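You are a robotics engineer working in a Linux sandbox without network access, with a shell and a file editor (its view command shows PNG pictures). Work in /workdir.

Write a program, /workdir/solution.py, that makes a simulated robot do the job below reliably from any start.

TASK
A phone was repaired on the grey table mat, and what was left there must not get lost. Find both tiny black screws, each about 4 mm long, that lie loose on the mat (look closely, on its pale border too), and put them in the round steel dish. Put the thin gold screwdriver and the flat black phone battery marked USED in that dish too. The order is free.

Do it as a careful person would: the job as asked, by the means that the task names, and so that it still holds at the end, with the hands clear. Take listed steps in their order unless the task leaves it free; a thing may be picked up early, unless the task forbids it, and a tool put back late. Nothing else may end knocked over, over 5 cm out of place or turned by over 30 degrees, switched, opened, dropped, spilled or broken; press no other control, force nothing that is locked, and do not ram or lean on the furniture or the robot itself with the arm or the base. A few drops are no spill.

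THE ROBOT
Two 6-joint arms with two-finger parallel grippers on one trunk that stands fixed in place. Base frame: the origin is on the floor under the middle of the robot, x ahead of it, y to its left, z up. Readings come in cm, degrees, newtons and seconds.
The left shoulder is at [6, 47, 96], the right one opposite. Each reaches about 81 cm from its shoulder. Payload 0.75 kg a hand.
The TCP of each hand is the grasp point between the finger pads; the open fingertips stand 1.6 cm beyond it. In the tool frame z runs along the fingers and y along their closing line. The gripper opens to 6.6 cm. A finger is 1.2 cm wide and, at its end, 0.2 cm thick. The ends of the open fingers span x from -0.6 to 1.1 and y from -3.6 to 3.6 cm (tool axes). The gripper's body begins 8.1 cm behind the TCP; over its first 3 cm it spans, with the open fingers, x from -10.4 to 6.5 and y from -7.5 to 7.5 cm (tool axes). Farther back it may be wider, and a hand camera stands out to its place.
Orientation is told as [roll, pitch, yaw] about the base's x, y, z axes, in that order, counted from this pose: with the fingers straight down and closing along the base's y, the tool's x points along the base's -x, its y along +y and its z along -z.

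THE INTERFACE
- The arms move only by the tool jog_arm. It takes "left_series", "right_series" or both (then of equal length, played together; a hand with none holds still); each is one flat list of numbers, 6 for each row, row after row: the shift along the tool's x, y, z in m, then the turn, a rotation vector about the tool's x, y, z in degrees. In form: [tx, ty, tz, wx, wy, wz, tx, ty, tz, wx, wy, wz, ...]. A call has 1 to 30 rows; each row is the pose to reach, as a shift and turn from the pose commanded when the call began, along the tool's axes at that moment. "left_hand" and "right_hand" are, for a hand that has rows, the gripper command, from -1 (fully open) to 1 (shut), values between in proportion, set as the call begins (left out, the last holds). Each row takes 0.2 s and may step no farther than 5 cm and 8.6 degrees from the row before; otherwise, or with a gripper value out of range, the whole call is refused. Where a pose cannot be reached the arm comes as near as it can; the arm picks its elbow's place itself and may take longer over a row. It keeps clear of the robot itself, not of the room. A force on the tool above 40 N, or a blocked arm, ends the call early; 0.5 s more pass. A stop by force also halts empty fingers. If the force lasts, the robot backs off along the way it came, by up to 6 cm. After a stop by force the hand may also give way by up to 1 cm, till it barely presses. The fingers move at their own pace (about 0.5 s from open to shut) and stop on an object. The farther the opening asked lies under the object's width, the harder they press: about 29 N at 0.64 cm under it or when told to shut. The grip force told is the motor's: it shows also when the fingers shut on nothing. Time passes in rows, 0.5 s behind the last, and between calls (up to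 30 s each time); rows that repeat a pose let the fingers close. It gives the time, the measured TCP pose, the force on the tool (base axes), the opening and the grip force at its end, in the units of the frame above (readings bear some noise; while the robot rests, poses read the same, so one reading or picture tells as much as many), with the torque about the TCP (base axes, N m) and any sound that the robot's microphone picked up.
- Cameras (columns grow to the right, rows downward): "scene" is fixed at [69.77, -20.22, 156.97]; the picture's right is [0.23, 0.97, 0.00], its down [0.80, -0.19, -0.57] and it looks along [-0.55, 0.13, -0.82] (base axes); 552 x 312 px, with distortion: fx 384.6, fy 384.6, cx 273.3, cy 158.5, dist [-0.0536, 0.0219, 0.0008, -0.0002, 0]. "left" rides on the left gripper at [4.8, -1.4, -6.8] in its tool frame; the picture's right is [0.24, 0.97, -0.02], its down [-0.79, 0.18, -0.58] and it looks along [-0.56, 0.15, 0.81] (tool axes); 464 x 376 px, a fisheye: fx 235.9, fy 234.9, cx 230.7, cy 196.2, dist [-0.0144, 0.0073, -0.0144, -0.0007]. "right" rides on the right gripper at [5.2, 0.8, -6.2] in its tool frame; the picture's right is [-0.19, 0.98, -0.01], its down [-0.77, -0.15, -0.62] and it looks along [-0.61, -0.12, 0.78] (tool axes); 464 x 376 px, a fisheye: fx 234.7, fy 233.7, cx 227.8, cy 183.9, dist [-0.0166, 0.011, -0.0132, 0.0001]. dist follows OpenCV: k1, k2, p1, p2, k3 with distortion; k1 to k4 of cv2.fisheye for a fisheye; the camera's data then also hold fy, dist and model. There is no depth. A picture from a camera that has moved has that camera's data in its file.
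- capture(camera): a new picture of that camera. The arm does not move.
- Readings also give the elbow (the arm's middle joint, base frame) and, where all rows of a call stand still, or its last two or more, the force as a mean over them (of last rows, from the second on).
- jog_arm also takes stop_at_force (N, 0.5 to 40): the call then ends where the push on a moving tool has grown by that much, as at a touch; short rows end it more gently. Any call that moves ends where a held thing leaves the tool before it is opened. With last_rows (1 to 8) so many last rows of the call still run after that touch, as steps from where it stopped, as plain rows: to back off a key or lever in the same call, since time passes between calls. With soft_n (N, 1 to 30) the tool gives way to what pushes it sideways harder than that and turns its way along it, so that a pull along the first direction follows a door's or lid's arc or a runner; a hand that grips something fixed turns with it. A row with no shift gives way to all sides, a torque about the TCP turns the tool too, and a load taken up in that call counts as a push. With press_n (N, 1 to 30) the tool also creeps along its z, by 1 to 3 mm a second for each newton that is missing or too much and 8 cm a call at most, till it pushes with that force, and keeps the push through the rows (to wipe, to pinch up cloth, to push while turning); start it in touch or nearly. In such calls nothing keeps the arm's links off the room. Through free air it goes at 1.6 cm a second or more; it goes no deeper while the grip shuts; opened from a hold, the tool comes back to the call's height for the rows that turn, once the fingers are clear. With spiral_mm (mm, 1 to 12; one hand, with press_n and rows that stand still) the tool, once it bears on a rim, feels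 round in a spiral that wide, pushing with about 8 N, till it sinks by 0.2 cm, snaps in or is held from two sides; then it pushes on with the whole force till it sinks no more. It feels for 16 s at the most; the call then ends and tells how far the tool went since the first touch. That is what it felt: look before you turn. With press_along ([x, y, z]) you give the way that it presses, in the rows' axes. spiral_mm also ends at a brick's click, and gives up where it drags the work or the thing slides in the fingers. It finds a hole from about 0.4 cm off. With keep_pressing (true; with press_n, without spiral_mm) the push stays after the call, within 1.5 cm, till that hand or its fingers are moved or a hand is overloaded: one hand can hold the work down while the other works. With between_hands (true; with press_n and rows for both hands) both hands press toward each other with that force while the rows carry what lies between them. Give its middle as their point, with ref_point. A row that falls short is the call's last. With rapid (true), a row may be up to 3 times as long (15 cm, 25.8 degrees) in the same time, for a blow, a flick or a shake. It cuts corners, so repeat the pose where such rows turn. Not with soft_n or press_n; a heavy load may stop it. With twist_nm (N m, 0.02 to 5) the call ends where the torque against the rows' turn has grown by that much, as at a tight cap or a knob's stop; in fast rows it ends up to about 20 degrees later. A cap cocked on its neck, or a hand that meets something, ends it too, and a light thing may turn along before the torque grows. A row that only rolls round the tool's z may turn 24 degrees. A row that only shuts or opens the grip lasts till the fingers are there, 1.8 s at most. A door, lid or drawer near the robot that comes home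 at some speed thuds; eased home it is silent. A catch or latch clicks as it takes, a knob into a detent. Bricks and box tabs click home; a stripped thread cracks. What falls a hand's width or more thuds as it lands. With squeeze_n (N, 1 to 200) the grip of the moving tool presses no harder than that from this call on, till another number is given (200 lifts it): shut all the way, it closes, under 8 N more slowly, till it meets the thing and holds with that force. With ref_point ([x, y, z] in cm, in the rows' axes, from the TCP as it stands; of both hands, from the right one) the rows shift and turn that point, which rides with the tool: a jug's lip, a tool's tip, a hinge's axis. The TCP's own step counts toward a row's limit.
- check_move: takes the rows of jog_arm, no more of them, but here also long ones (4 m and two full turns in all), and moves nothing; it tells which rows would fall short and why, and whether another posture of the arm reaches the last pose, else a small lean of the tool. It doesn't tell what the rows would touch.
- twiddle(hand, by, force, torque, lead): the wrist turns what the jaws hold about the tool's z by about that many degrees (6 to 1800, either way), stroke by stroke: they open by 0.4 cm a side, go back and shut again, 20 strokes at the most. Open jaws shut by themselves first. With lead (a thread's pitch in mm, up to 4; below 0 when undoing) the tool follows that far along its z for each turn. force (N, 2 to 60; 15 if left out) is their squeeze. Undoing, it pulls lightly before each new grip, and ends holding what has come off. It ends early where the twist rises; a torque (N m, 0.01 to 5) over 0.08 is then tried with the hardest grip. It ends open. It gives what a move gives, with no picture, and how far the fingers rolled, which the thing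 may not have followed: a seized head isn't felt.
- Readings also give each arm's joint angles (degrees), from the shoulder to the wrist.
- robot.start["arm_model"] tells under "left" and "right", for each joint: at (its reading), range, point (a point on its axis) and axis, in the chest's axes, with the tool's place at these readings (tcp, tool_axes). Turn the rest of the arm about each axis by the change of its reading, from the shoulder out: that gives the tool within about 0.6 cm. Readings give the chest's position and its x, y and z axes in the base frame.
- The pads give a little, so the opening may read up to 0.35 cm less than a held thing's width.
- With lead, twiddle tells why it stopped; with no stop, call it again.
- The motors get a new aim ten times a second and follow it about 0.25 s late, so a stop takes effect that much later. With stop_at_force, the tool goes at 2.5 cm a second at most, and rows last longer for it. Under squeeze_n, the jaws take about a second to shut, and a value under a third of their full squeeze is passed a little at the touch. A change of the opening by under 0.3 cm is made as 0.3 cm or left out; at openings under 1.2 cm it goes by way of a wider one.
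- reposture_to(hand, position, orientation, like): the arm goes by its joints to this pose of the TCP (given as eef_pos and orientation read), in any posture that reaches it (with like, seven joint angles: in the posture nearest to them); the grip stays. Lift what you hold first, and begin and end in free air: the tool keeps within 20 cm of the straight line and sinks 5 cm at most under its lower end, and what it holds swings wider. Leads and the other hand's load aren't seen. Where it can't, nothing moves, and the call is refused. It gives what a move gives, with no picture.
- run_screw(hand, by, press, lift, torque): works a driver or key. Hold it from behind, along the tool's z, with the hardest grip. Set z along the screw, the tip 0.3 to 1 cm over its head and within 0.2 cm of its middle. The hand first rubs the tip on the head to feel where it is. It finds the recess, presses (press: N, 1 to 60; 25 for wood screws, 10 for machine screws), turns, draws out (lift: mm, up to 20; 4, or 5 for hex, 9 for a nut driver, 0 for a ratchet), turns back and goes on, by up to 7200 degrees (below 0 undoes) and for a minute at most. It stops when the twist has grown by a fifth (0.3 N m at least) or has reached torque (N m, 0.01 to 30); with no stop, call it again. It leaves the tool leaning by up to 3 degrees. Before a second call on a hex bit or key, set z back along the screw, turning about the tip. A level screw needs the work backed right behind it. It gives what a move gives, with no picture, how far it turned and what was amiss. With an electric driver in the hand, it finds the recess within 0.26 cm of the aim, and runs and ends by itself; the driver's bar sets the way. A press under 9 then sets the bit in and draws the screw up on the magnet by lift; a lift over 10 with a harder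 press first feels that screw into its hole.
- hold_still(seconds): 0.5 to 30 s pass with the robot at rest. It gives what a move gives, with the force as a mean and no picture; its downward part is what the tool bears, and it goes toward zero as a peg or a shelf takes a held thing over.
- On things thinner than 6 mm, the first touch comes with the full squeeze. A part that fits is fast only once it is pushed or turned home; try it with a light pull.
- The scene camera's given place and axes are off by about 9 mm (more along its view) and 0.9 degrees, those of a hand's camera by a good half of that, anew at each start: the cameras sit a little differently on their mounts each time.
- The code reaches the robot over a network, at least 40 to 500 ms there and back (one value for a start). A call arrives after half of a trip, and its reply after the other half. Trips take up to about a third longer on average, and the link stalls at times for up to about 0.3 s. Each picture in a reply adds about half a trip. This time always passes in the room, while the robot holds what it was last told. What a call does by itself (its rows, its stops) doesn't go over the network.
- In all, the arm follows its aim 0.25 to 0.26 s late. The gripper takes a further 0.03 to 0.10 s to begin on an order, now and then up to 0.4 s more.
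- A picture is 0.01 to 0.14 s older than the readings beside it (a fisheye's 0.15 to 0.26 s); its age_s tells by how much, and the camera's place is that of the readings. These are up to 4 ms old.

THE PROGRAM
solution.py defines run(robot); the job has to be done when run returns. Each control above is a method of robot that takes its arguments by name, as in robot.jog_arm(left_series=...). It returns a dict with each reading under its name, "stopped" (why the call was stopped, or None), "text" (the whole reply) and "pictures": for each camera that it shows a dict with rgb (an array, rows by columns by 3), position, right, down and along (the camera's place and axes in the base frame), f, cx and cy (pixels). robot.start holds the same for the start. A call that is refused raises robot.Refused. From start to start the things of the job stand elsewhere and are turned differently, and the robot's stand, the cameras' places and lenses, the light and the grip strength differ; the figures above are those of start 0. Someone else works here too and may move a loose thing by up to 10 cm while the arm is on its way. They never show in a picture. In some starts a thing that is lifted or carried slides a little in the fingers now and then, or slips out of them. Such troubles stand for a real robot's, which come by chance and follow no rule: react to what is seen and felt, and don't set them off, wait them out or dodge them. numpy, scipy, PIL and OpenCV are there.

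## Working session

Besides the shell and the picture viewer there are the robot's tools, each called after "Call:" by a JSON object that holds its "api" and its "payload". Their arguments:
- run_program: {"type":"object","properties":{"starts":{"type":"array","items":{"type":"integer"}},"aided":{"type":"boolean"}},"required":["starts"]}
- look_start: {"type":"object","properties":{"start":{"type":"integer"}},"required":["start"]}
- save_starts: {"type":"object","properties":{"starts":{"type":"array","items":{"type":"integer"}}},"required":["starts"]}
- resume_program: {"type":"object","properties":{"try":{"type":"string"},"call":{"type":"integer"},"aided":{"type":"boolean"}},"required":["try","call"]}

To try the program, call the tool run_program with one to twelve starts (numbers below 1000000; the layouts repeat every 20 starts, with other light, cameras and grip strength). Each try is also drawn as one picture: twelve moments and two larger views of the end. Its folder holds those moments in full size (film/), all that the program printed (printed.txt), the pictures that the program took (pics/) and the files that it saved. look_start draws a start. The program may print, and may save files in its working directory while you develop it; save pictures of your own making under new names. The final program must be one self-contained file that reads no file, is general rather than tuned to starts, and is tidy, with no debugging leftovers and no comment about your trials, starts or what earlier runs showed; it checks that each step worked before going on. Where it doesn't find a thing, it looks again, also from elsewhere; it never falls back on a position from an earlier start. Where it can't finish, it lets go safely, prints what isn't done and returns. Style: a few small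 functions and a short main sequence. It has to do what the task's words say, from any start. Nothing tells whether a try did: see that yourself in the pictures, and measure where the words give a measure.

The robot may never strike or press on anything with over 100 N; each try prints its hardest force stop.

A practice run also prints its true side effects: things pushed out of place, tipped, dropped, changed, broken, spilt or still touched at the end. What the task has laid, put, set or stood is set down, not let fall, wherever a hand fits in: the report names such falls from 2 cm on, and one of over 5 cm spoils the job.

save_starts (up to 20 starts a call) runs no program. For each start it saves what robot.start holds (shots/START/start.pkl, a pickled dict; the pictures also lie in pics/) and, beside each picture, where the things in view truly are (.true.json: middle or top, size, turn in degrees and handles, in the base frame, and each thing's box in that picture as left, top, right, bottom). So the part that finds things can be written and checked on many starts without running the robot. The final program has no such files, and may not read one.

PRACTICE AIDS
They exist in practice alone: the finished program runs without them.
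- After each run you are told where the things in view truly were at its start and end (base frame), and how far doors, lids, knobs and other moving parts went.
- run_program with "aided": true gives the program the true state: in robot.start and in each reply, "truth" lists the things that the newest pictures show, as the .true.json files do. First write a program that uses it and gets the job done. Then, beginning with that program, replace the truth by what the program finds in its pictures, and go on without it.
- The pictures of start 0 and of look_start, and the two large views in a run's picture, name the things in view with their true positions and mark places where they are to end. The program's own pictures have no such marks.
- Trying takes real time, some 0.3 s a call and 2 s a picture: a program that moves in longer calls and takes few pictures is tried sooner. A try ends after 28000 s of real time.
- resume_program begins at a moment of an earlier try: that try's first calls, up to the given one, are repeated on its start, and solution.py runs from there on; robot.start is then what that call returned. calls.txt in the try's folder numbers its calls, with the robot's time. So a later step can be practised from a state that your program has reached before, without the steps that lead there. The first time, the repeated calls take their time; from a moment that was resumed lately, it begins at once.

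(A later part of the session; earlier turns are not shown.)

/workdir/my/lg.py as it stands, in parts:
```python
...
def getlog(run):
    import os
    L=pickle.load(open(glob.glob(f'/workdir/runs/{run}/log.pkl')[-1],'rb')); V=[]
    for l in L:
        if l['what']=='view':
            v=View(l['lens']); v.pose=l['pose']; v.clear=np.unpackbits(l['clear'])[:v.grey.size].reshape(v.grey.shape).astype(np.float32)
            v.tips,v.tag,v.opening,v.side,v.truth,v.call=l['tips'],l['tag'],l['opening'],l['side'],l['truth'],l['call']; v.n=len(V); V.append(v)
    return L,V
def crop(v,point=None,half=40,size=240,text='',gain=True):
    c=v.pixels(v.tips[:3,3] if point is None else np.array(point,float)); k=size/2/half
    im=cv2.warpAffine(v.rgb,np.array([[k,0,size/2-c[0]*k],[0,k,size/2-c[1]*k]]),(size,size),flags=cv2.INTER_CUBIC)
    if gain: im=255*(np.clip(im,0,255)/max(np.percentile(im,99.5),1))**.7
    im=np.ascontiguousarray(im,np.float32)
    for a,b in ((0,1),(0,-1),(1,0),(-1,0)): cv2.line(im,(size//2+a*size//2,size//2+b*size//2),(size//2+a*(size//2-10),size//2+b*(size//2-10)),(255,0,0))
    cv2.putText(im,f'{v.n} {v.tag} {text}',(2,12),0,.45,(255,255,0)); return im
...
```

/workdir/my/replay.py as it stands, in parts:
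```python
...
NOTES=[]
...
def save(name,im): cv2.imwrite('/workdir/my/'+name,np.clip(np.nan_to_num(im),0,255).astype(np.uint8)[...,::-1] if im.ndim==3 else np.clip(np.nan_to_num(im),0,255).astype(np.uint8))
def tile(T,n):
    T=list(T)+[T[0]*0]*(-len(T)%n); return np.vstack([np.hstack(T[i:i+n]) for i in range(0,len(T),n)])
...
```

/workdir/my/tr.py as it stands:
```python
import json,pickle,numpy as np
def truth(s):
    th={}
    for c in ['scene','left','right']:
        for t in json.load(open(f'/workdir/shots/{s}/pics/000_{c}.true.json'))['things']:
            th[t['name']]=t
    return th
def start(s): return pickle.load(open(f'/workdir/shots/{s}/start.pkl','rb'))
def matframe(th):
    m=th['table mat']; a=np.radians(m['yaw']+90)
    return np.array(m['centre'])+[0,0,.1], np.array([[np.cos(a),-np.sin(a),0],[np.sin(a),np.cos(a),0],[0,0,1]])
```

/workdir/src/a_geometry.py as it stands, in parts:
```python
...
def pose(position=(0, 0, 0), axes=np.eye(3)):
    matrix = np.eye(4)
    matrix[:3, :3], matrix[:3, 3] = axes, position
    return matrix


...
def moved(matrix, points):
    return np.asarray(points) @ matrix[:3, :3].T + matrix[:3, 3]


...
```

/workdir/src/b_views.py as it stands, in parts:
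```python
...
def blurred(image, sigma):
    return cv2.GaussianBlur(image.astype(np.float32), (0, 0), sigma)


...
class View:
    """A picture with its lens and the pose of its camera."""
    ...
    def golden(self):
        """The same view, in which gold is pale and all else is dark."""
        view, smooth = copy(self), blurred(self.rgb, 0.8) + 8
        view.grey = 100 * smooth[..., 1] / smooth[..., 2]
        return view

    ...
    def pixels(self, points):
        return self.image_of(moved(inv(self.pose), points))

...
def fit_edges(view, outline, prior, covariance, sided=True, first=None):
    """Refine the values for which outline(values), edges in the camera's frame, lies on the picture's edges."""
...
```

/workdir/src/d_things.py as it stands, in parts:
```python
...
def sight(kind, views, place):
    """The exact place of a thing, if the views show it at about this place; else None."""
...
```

```bash
cd /workdir/my && cat > t19.py <<'E'
from lg import *
T=[]
for s in (3,16,18,14):
    L,V=getlog(f'008_start{s}'); n=-1
    th=tr.truth(s); c,R=tr.matframe(th)
    for l in L:
        if l['what']=='view': n+=1
        elif l['a'][0]=='PLACED' and l['a'][1]=='screw':
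            p=l['a'][2]
            for k in (n-2,n-1,n): T.append(crop(V[k],None if k==n-2 else [p[0],p[1],p[3]],half=45,size=200,text=str(s)))
            print(s,[((np.array(t['centre'])-c)@R).round(2) for t in V[n-1].truth if t['name']=='tiny screw'],p.round(2))
    print(s,'end',{tuple(((np.array(t['centre'])-c)@R).round(2)) for v in V[-3:] for t in v.truth if t['name']=='tiny screw'})
save('a.png',tile(T,6))
E
python3 t19.py; grep -h -B1 "PLACED screw" ../runs/008_start*/trace.txt | grep speck
```

```text
3 [array([ -8.43, -24.76,   0.2 ])] [ -4.71 -12.71  -2.24   1.48]
3 [] [ -5.73 -10.85  27.87   1.48]
3 end set()
16 [] [-14.16  -2.37  55.6    1.63]
16 [] [ -11.75   -1.27 -124.44    1.64]
16 end set()
18 [array([-11.01, -10.01,   0.2 ])] [-4.24 -8.73  3.    1.33]
18 [] [-1.11 -9.94 18.25  1.29]
18 end {(np.float64(-4.21), np.float64(-8.69), np.float64(1.5))}
14 [] [-12.8   -6.75 -23.88   1.56]
14 [] [-14.35  -5.13 -53.64   1.58]
14 end set()
speck 2 0.281 8.99 [-12.85  -6.8 ]
speck 2 0.19 3.5 [-14.33  -5.25]
speck 2 0.111 1.53 [-14.28  -2.21]
speck 2 0.133 2.24 [-11.87  -1.25]
speck 2 0.33 9.58 [-4.36 -8.64]
speck 2 0.224 5.26 [ -1.3  -10.06]
speck 2 0.271 10.19 [ -4.69 -12.83]
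speck 2 0.215 9.34 [ -5.71 -10.83]
speck 2 0.269 12.19 [-6.58 -2.19]
speck 2 0.239 5.48 [-3.4  -2.26]
speck 2 0.137 3.5 [-4.43 -4.07]
speck 2 0.19 3.42 [-6.07 -9.63]
```

View /workdir/my/a.png

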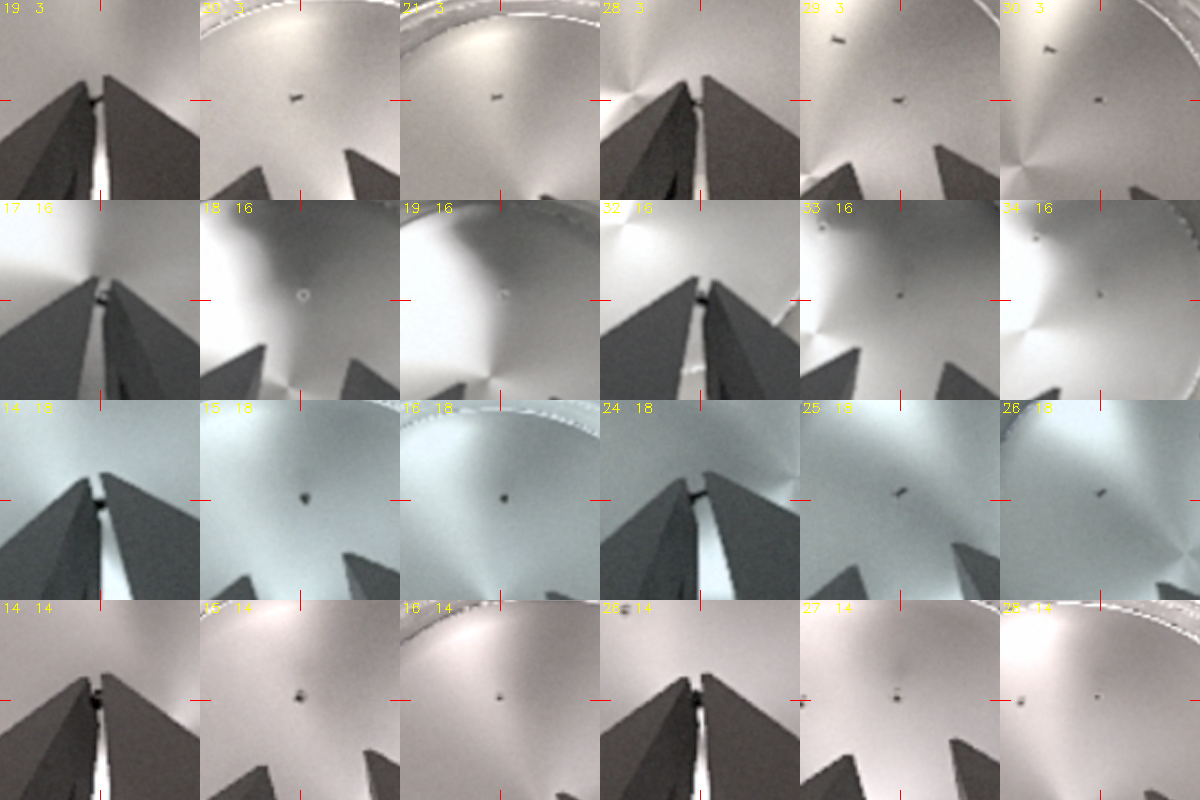

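```bash
cd /workdir && grep -h "^stopped in" runs/008_start{6,8}/trace.txt | sed 's/row [0-9]*/row N/' | sort | uniq -c | cut -c1-420; grep -E "^    call|^TROUBLE" runs/008_start8/trace.txt | grep -B2 -A5 "passed its limit" | cut -c1-130 | head -24; echo; grep -E "screwdriver|view" runs/008_start3/trace.txt | grep -B12 -m1 TROUBLE | cut -c1-120
```

```text
      7 stopped in row N (left hand): the force on the tool passed its limit at 40 N (the readings are from after the stop); the commanded pose is now the measured one
      1 stopped in row N (left hand): the held thing left the tool; the commanded pose is now the measured one
      2 stopped in row N (right hand): the force on the tool passed its limit at 40 N (the readings are from after the stop); the commanded pose is now the measured one
    call224 r n10 [  1.91 -11.01  16.97] tilt 21 lag [-0.21 -1.08  0.51  0.12 -0.83 -0.1 ] el 26 fz -3.8 op 6.59 
    call226 r n10 [-11.18  -0.2   15.21] tilt 23 lag [0. 0. 0. 0. 0. 0.] el 33 fz -6.8 op 6.59 
TROUBLE the right arm stopped: stopped in row 9 (right hand): the force on the tool passed its limit at 40 N (the readings are fro
    call228 r n2 [-11.37  -0.09  15.25] tilt 23 lag [ 0.07 -0.08  0.25  0.01 -0.17 -0.03] el 33 fz -7.1 op 6.59 {'right_hand': -1.
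    call229 r n15 [-13.27 -26.1   17.62] tilt 2 lag [ 0.1  -1.04 -0.51 -0.51  1.05  0.04] el 88 fz 1.7 op 6.59 
    call231 r n5 [-10.07 -20.43  18.2 ] tilt 1 lag [ 0.53  0.97 -1.4  -0.55  1.09  0.06] el 67 fz -7.0 op 6.59 
    call232 r n2 [-10.05 -20.17  17.59] tilt 1 lag [ 0.51  0.93 -1.37 -0.59  1.1   0.14] el 66 fz -4.9 op 6.59 
    call234 r n7 [-11.45  -9.14  17.16] tilt 8 lag [ 0.24  1.15 -1.79 -0.1   1.01 -0.1 ] el 43 fz -8.2 op 6.59 
--
    call246 r n11 [  2.24 -10.98  16.41] tilt 21 lag [ 0.22 -0.4   0.7  -0.39 -0.    0.14] el 26 fz 5.5 op 6.59 
    call248 r n10 [-13.07   0.84  15.41] tilt 24 lag [0. 0. 0. 0. 0. 0.] el 35 fz -7.1 op 6.59 
TROUBLE the right arm stopped: stopped in row 10 (right hand): the force on the tool passed its limit at 40 N (the readings are fr
    call250 r n2 [-13.03   0.8   15.36] tilt 24 lag [ 0.    0.03 -0.03 -0.   -0.01  0.  ] el 35 fz -6.5 op 6.59 {'right_hand': -1.
    call251 r n22 [ -4.21 -42.57  27.96] tilt 7 lag [ 0.23 -1.06 -1.   -1.21  1.49  0.14] el 80 fz 5.6 op 6.59 
    call252 r n15 [-16.13 -57.56  29.3 ] tilt 2 lag [ 1.51 -0.64 -0.98 -1.57  1.1   1.55] el 101 fz 4.5 op 6.59 
    call254 l n16 [-11.83  11.18  16.98] tilt 0 lag [-0.09  0.31 -0.38  0.52 -0.48 -0.3 ] el 97 fz -1.3 op 1.62 
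    call256 l n7 [-11.76  11.21  12.92] tilt 0 lag [-0.    0.12  0.61  0.51 -0.63 -0.39] el 102 fz 6.9 op 1.62 

sight screwdriver 1 [-10.12   8.6   98.99   0.44] 0.62 1.0
  view41 call189 right m199 corr [ 0.07 -0.05  0.01] ff True
  view42 call191 right m180 corr [ 0.03 -0.04 -0.03] ff True
locate screwdriver 2 [-10.1   8.7] 0.72
sight screwdriver 2 [-10.06   8.61  98.71   0.45] 0.73 1.0
  view43 call196 left m363 corr [ 0.87 -0.32 -0.12] ff True
  view44 call198 left m290 corr [-0.06 -0.13  0.01] ff True
  view45 call200 left m214 corr [ 0.13 -0.36 -0.02] ff True
  view46 call205 left m75 corr [ 0.09 -0.01  0.01] ff True
sight screwdriver 1 [-9.97  8.28 98.71  0.47] 0.38 1.0
  view47 call208 left m57 corr [-0.01 -0.    0.04] ff True
sight screwdriver 1 [-9.95  8.24 98.73  0.47] 0.35 1.0
TROUBLE the screwdriver is not where it was seen
```

```bash
cd /workdir/my && cat > t20.py <<'E'
from lg import *
L,V=getlog('008_start3'); T=[]
for k,p in ((42,[-10.06,8.61,98.71,.45]),(46,[-9.97,8.28,98.71,.47]),(47,[-9.95,8.24,98.73,.47])):
    v=V[k]; g=v.golden()
    f=fit_edges(g,lambda x: moved(inv(v.pose),DRIVER.outline(x)),np.array(p),np.diag([.3,.3,2,.05])**2)
    im=np.dstack([np.clip((g.grey-70)*2,0,255)]*3).copy()
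    for q,m in zip(v.pixels(DRIVER.outline(f.values)[:,0]),f.matched): cv2.circle(im,tuple(int(a) for a in q.round()),1,(0,255,0) if m else (255,0,0),-1)
    T+=[np.vstack([v.rgb,im])]
save('a.png',np.hstack(T))
E
python3 t20.py
```

```text
(no output)
```

View /workdir/my/a.png

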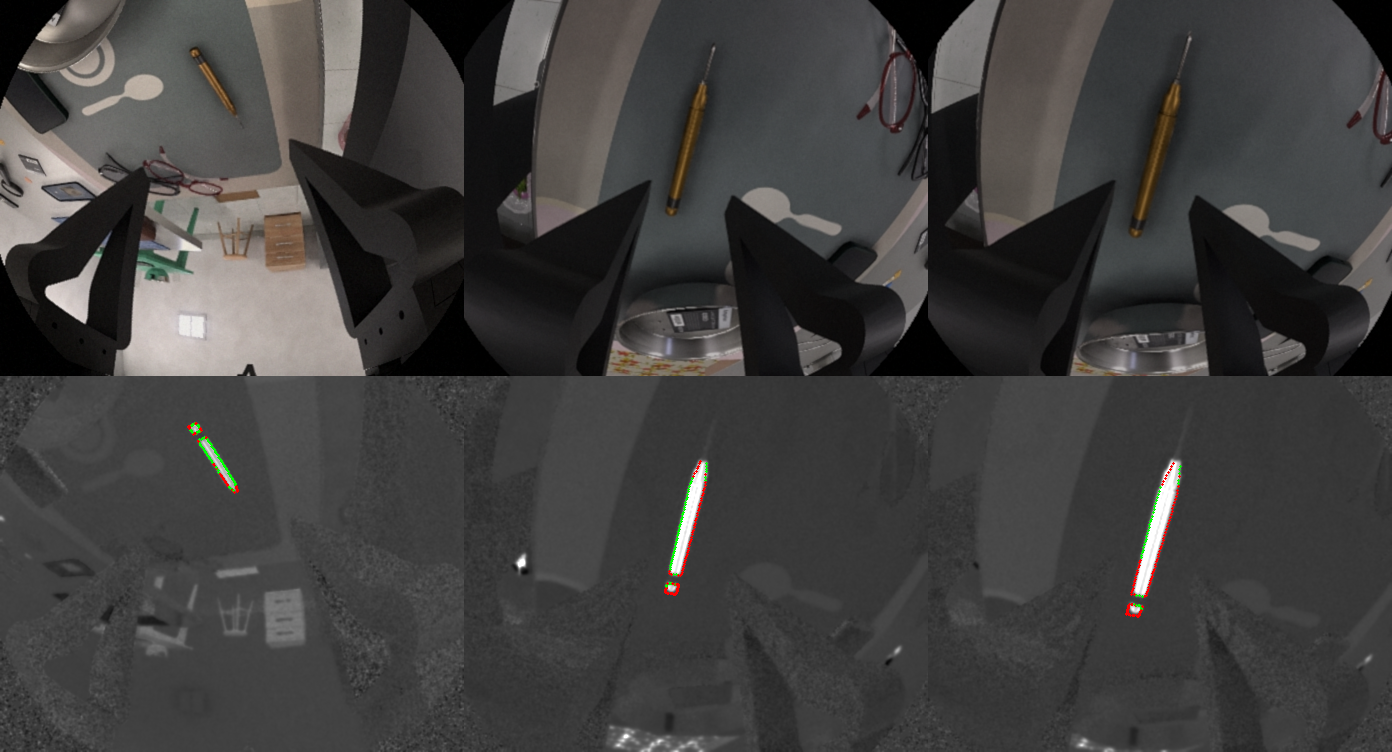

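```bash
cd /workdir
grep -h -B1 "^DOWN" runs/008*/trace.txt >/dev/null; grep -h "sight dish 1" runs/008*/trace.txt runs/007*/trace.txt | awk '{printf "%s/%s ", $(NF-1), $NF}'; echo; for k in dish battery screwdriver; do for n in 1 2; do echo -n "$k $n: "; grep -h "locate $k $n" runs/008*/trace.txt runs/007*/trace.txt | awk '{print $NF}' | sort -n | tr '\n' ' '; echo; done; done; echo -n "sight battery: "; grep -h "sight battery" runs/008*/trace.txt | awk '{printf "%s:%s/%s ", $3, $(NF-1), $NF}'
cd my; python3 - <<'E'
import tr, numpy as np
st=tr.start(0); print(); print(st['arm_model']['left']['range'])
import collections
H=collections.defaultdict(list)
for s in range(20):
    th=tr.truth(s); c,R=tr.matframe(th)
    for n,t in th.items():
        p=(np.array(t['centre'])-c)@R
        if abs(p[0])<24 and abs(p[1])<34: H[n].append([p[0],p[1],p[2]+t['size'][2]/2])
for n,h in H.items(): h=np.array(h); print(n,len(h),h.min(0).round(1),h.max(0).round(1))
E
```

```text
0.47/0.79 0.45/0.72 0.64/1.0 0.35/0.52 0.34/0.52 0.32/0.71 0.56/0.9 0.42/0.58 0.49/0.66 0.47/0.82 0.43/0.7 0.41/0.76 0.39/0.73 0.76/1.0 0.28/0.53 0.43/0.56 0.38/0.69 0.62/0.71 0.35/0.57 0.71/0.94 0.65/0.98 0.34/0.53 0.38/0.57 0.34/0.65 0.54/0.75 0.55/0.97 0.41/0.63 0.38/0.51 0.49/0.7 0.36/0.5 0.28/0.5 0.37/0.66 0.31/0.39 
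dish 1: 0.0 0.18 0.19 0.26 0.27 0.3 0.31 0.33 0.33 0.35 0.35 0.36 0.38 0.38 0.4 0.42 0.42 0.43 0.43 0.44 0.48 0.5 0.52 0.53 0.54 0.59 0.62 0.69 
dish 2: 0.51 0.53 0.55 0.56 0.57 0.58 0.86 0.9 
battery 1: 0.0 0.09 0.26 0.28 0.28 0.3 0.32 0.37 0.38 0.38 0.39 0.39 0.39 0.39 0.4 0.4 0.41 0.42 0.45 0.45 0.47 0.48 0.52 0.55 0.58 0.61 0.62 0.63 0.63 0.63 0.63 0.64 0.65 0.65 0.66 0.66 0.68 0.69 0.7 0.72 0.81 0.85 
battery 2: 0.23 0.23 0.24 0.31 0.32 0.32 0.33 0.42 0.44 0.44 0.47 0.5 0.57 0.59 0.61 0.61 0.62 0.83 0.87 0.91 0.91 
screwdriver 1: 0.0 0.13 0.17 0.17 0.18 0.2 0.21 0.22 0.34 0.36 0.42 0.44 0.49 0.53 0.54 0.6 0.66 0.66 0.67 0.67 0.68 0.68 0.68 0.68 0.69 0.69 0.69 0.7 0.72 0.72 0.73 0.73 0.73 0.75 
screwdriver 2: 0.12 0.44 0.44 0.44 0.59 0.67 0.68 0.68 0.68 0.68 0.69 0.72 0.72 0.72 0.73 0.73 0.73 0.85 
sight battery: 1:0.89/1.0 1:0.65/0.93 1:0.87/1.0 2:0.88/1.0 1:0.0/1.0 1:0.89/1.0 2:0.91/1.0 1:0.89/1.0 1:0.81/1.0 2:0.82/1.0 1:0.67/1.0 1:0.4/1.0 1:0.87/1.0 2:0.81/1.0 1:0.62/1.0 1:0.88/1.0 1:0.38/1.0 1:0.88/1.0 2:0.85/1.0 1:0.92/1.0 1:0.71/1.0 1:0.36/1.0 1:0.9/1.0 2:0.85/1.0 1:0.91/1.0 1:0.83/1.0 2:0.75/1.0 1:0.87/1.0 1:0.83/1.0 1:0.89/1.0 2:0.91/1.0 1:0.87/1.0 1:0.75/1.0 1:0.84/1.0 2:0.87/1.0 1:0.87/1.0 1:0.77/1.0 2:0.94/1.0 1:0.79/1.0 1:0.79/1.0 1:0.87/1.0 2:0.89/1.0 1:0.87/1.0 1:0.79/1.0 2:0.88/1.0 1:0.71/1.0 1:0.68/1.0 1:0.7/1.0 1:0.7/1.0 2:0.87/1.0 1:0.81/1.0 1:0.87/1.0 2:0.93/1.0 1:0.89/1.0 1:0.87/1.0 1:0.23/1.0 1:0.45/1.0 1:0.44/0.84 1:0.34/1.0 1:0.35/1.0 1:0.47/1.0 1:0.47/0.91 1:0.26/1.0 
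[[-175.0, 175.0], [-104.0, 70.0], [0.0, 0.0], [2.0, 178.0], [-175.0, 175.0], [-105.0, 126.0], [-175.0, 175.0]]Traceback (most recent call last):
  File "<stdin>", line 9, in <module>
KeyError: 'size'
```

```bash
cd /workdir/my && python3 - <<'E'
import tr, numpy as np, collections
print(list(tr.truth(0).values())[0])
H=collections.defaultdict(list)
for s in range(20):
    th=tr.truth(s); c,R=tr.matframe(th)
    for n,t in th.items():
        p=(np.array(t['centre'])-c)@R; z=[v for k,v in t.items() if 'size' in k]
        if abs(p[0])<24 and abs(p[1])<34: H[n].append([p[0],p[1],2*p[2]])
for n,h in H.items(): h=np.array(h); print(n,len(h),h.min(0).round(1),h.max(0).round(1))
E
cat > t21.py <<'E'
from lg import *
def gold(top):
    def golden(self):
        view, smooth = copy(self), blurred(self.rgb, 0.8) + 8
        view.grey = blurred(np.minimum(100 * smooth[..., 1] / smooth[..., 2],top),.6)
        return view
    return golden
for run in ('008_start3','008_start16','008_start18','008_start8','007_start13'):
    L,V=getlog(run); n=-1; rows=[]
    for l in L:
        if l['what']=='view': n+=1
        elif l['a'][0]=='sight' and l['a'][1]=='screwdriver' and l['a'][2]==1 and n>2 and l['a'][4]>.2:
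            p=l['a'][3]; r=[norm(V[n].pose[:3,3]-[p[0],p[1],0])]
            for top in (999,170,140):
                View.golden=gold(top); sight(DRIVER,[V[n]],p); r.append(NOTES[-1][4])
            rows.append(r)
    print(run,np.array(sorted(rows))[[0,1,len(rows)//2,-1]].round(2).tolist())
E
python3 t21.py
```

```text
{'name': 'steel parts dish', 'centre': [34.0, -8.2, 79.1], 'size': [14.2, 13.8, 4.5], 'yaw': -139.0, 'tilt': 0, 'foot_top_z': [76.8, 81.3], 'box': [317, -17, 421, 92]}
steel parts dish 20 [-11.9 -11.2   4. ] [-1.2  0.4  4.6]
precision screwdriver 20 [-13.    7.8   0.8] [-8.5 13.5  1. ]
used phone battery 20 [-16.7 -27.3   0.2] [  2.4 -16.2   0.4]
screwdriver swivel cap 11 [-16.2   3.2   0.8] [-5.9 13.5  1. ]
table mat 20 [ 0.   0.  -0.2] [ 0.   0.  -0.2]
red glasses 18 [-1.6 20.9  3.6] [-1.3 21.   4. ]
red glasses left arm 18 [-1.2 20.7  1.2] [-0.8 20.8  1.4]
red glasses right arm 18 [-1.4 21.5  0.8] [-1.  21.6  1. ]
black glasses 17 [ 5.7 19.3  3.6] [ 6.  19.5  3.8]
black glasses left arm 17 [ 6.3 19.3  1. ] [ 6.6 19.5  1.4]
green phone 17 [11.6 -3.3  1. ] [11.7 -3.1  1. ]
black glasses right arm 17 [ 5.9 20.   0.8] [ 6.2 20.2  1. ]
black pry stick 1 [ 22.6 -14.2   0.4] [ 22.6 -14.2   0.4]
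008_start3 [[11.22, 0.34, 0.65, 0.62], [11.24, 0.38, 0.66, 0.64], [13.68, 0.38, 0.7, 0.68], [25.63, 0.73, 0.73, 0.7]]
008_start16 [[12.07, 0.4, 0.39, 0.68], [14.52, 0.42, 0.42, 0.68], [14.52, 0.42, 0.42, 0.68], [26.16, 0.7, 0.7, 0.73]]
008_start18 [[12.58, 0.51, 0.82, 0.69], [14.8, 0.7, 0.83, 0.75], [14.8, 0.7, 0.83, 0.75], [25.76, 0.71, 0.71, 0.7]]
008_start8 [[11.45, 0.37, 0.52, 0.67], [11.53, 0.39, 0.53, 0.67], [13.85, 0.42, 0.63, 0.72], [27.63, 0.73, 0.73, 0.58]]Traceback (most recent call last):
  File "/workdir/my/t21.py", line 17, in <module>
    print(run,np.array(sorted(rows))[[0,1,len(rows)//2,-1]].round(2).tolist())
              ~~~~~~~~~~~~~~~~~~~~~~^^^^^^^^^^^^^^^^^^^^^^^
IndexError: index 0 is out of bounds for axis 0 with size 0
```

```bash
cd /workdir/my && cat > t22.py <<'E'
from lg import *
T=[]
for run in ('008_start3','008_start16','008_start18','008_start8','008_start14','008_start6'):
    L,V=getlog(run); n=-1
    for l in L:
        if l['what']=='view': n+=1
        elif l['a'][0]=='sight' and l['a'][1]=='battery' and .3<l['a'][4]<.63:
            p=l['a'][3]; T.append(crop(V[n],[p[0],p[1],p[3]],half=50,size=200,text=f'{run[9:]} {l["a"][4]}'))
save('a.png',tile(T,6))
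E
python3 t22.py
```

```text
(no output)
```

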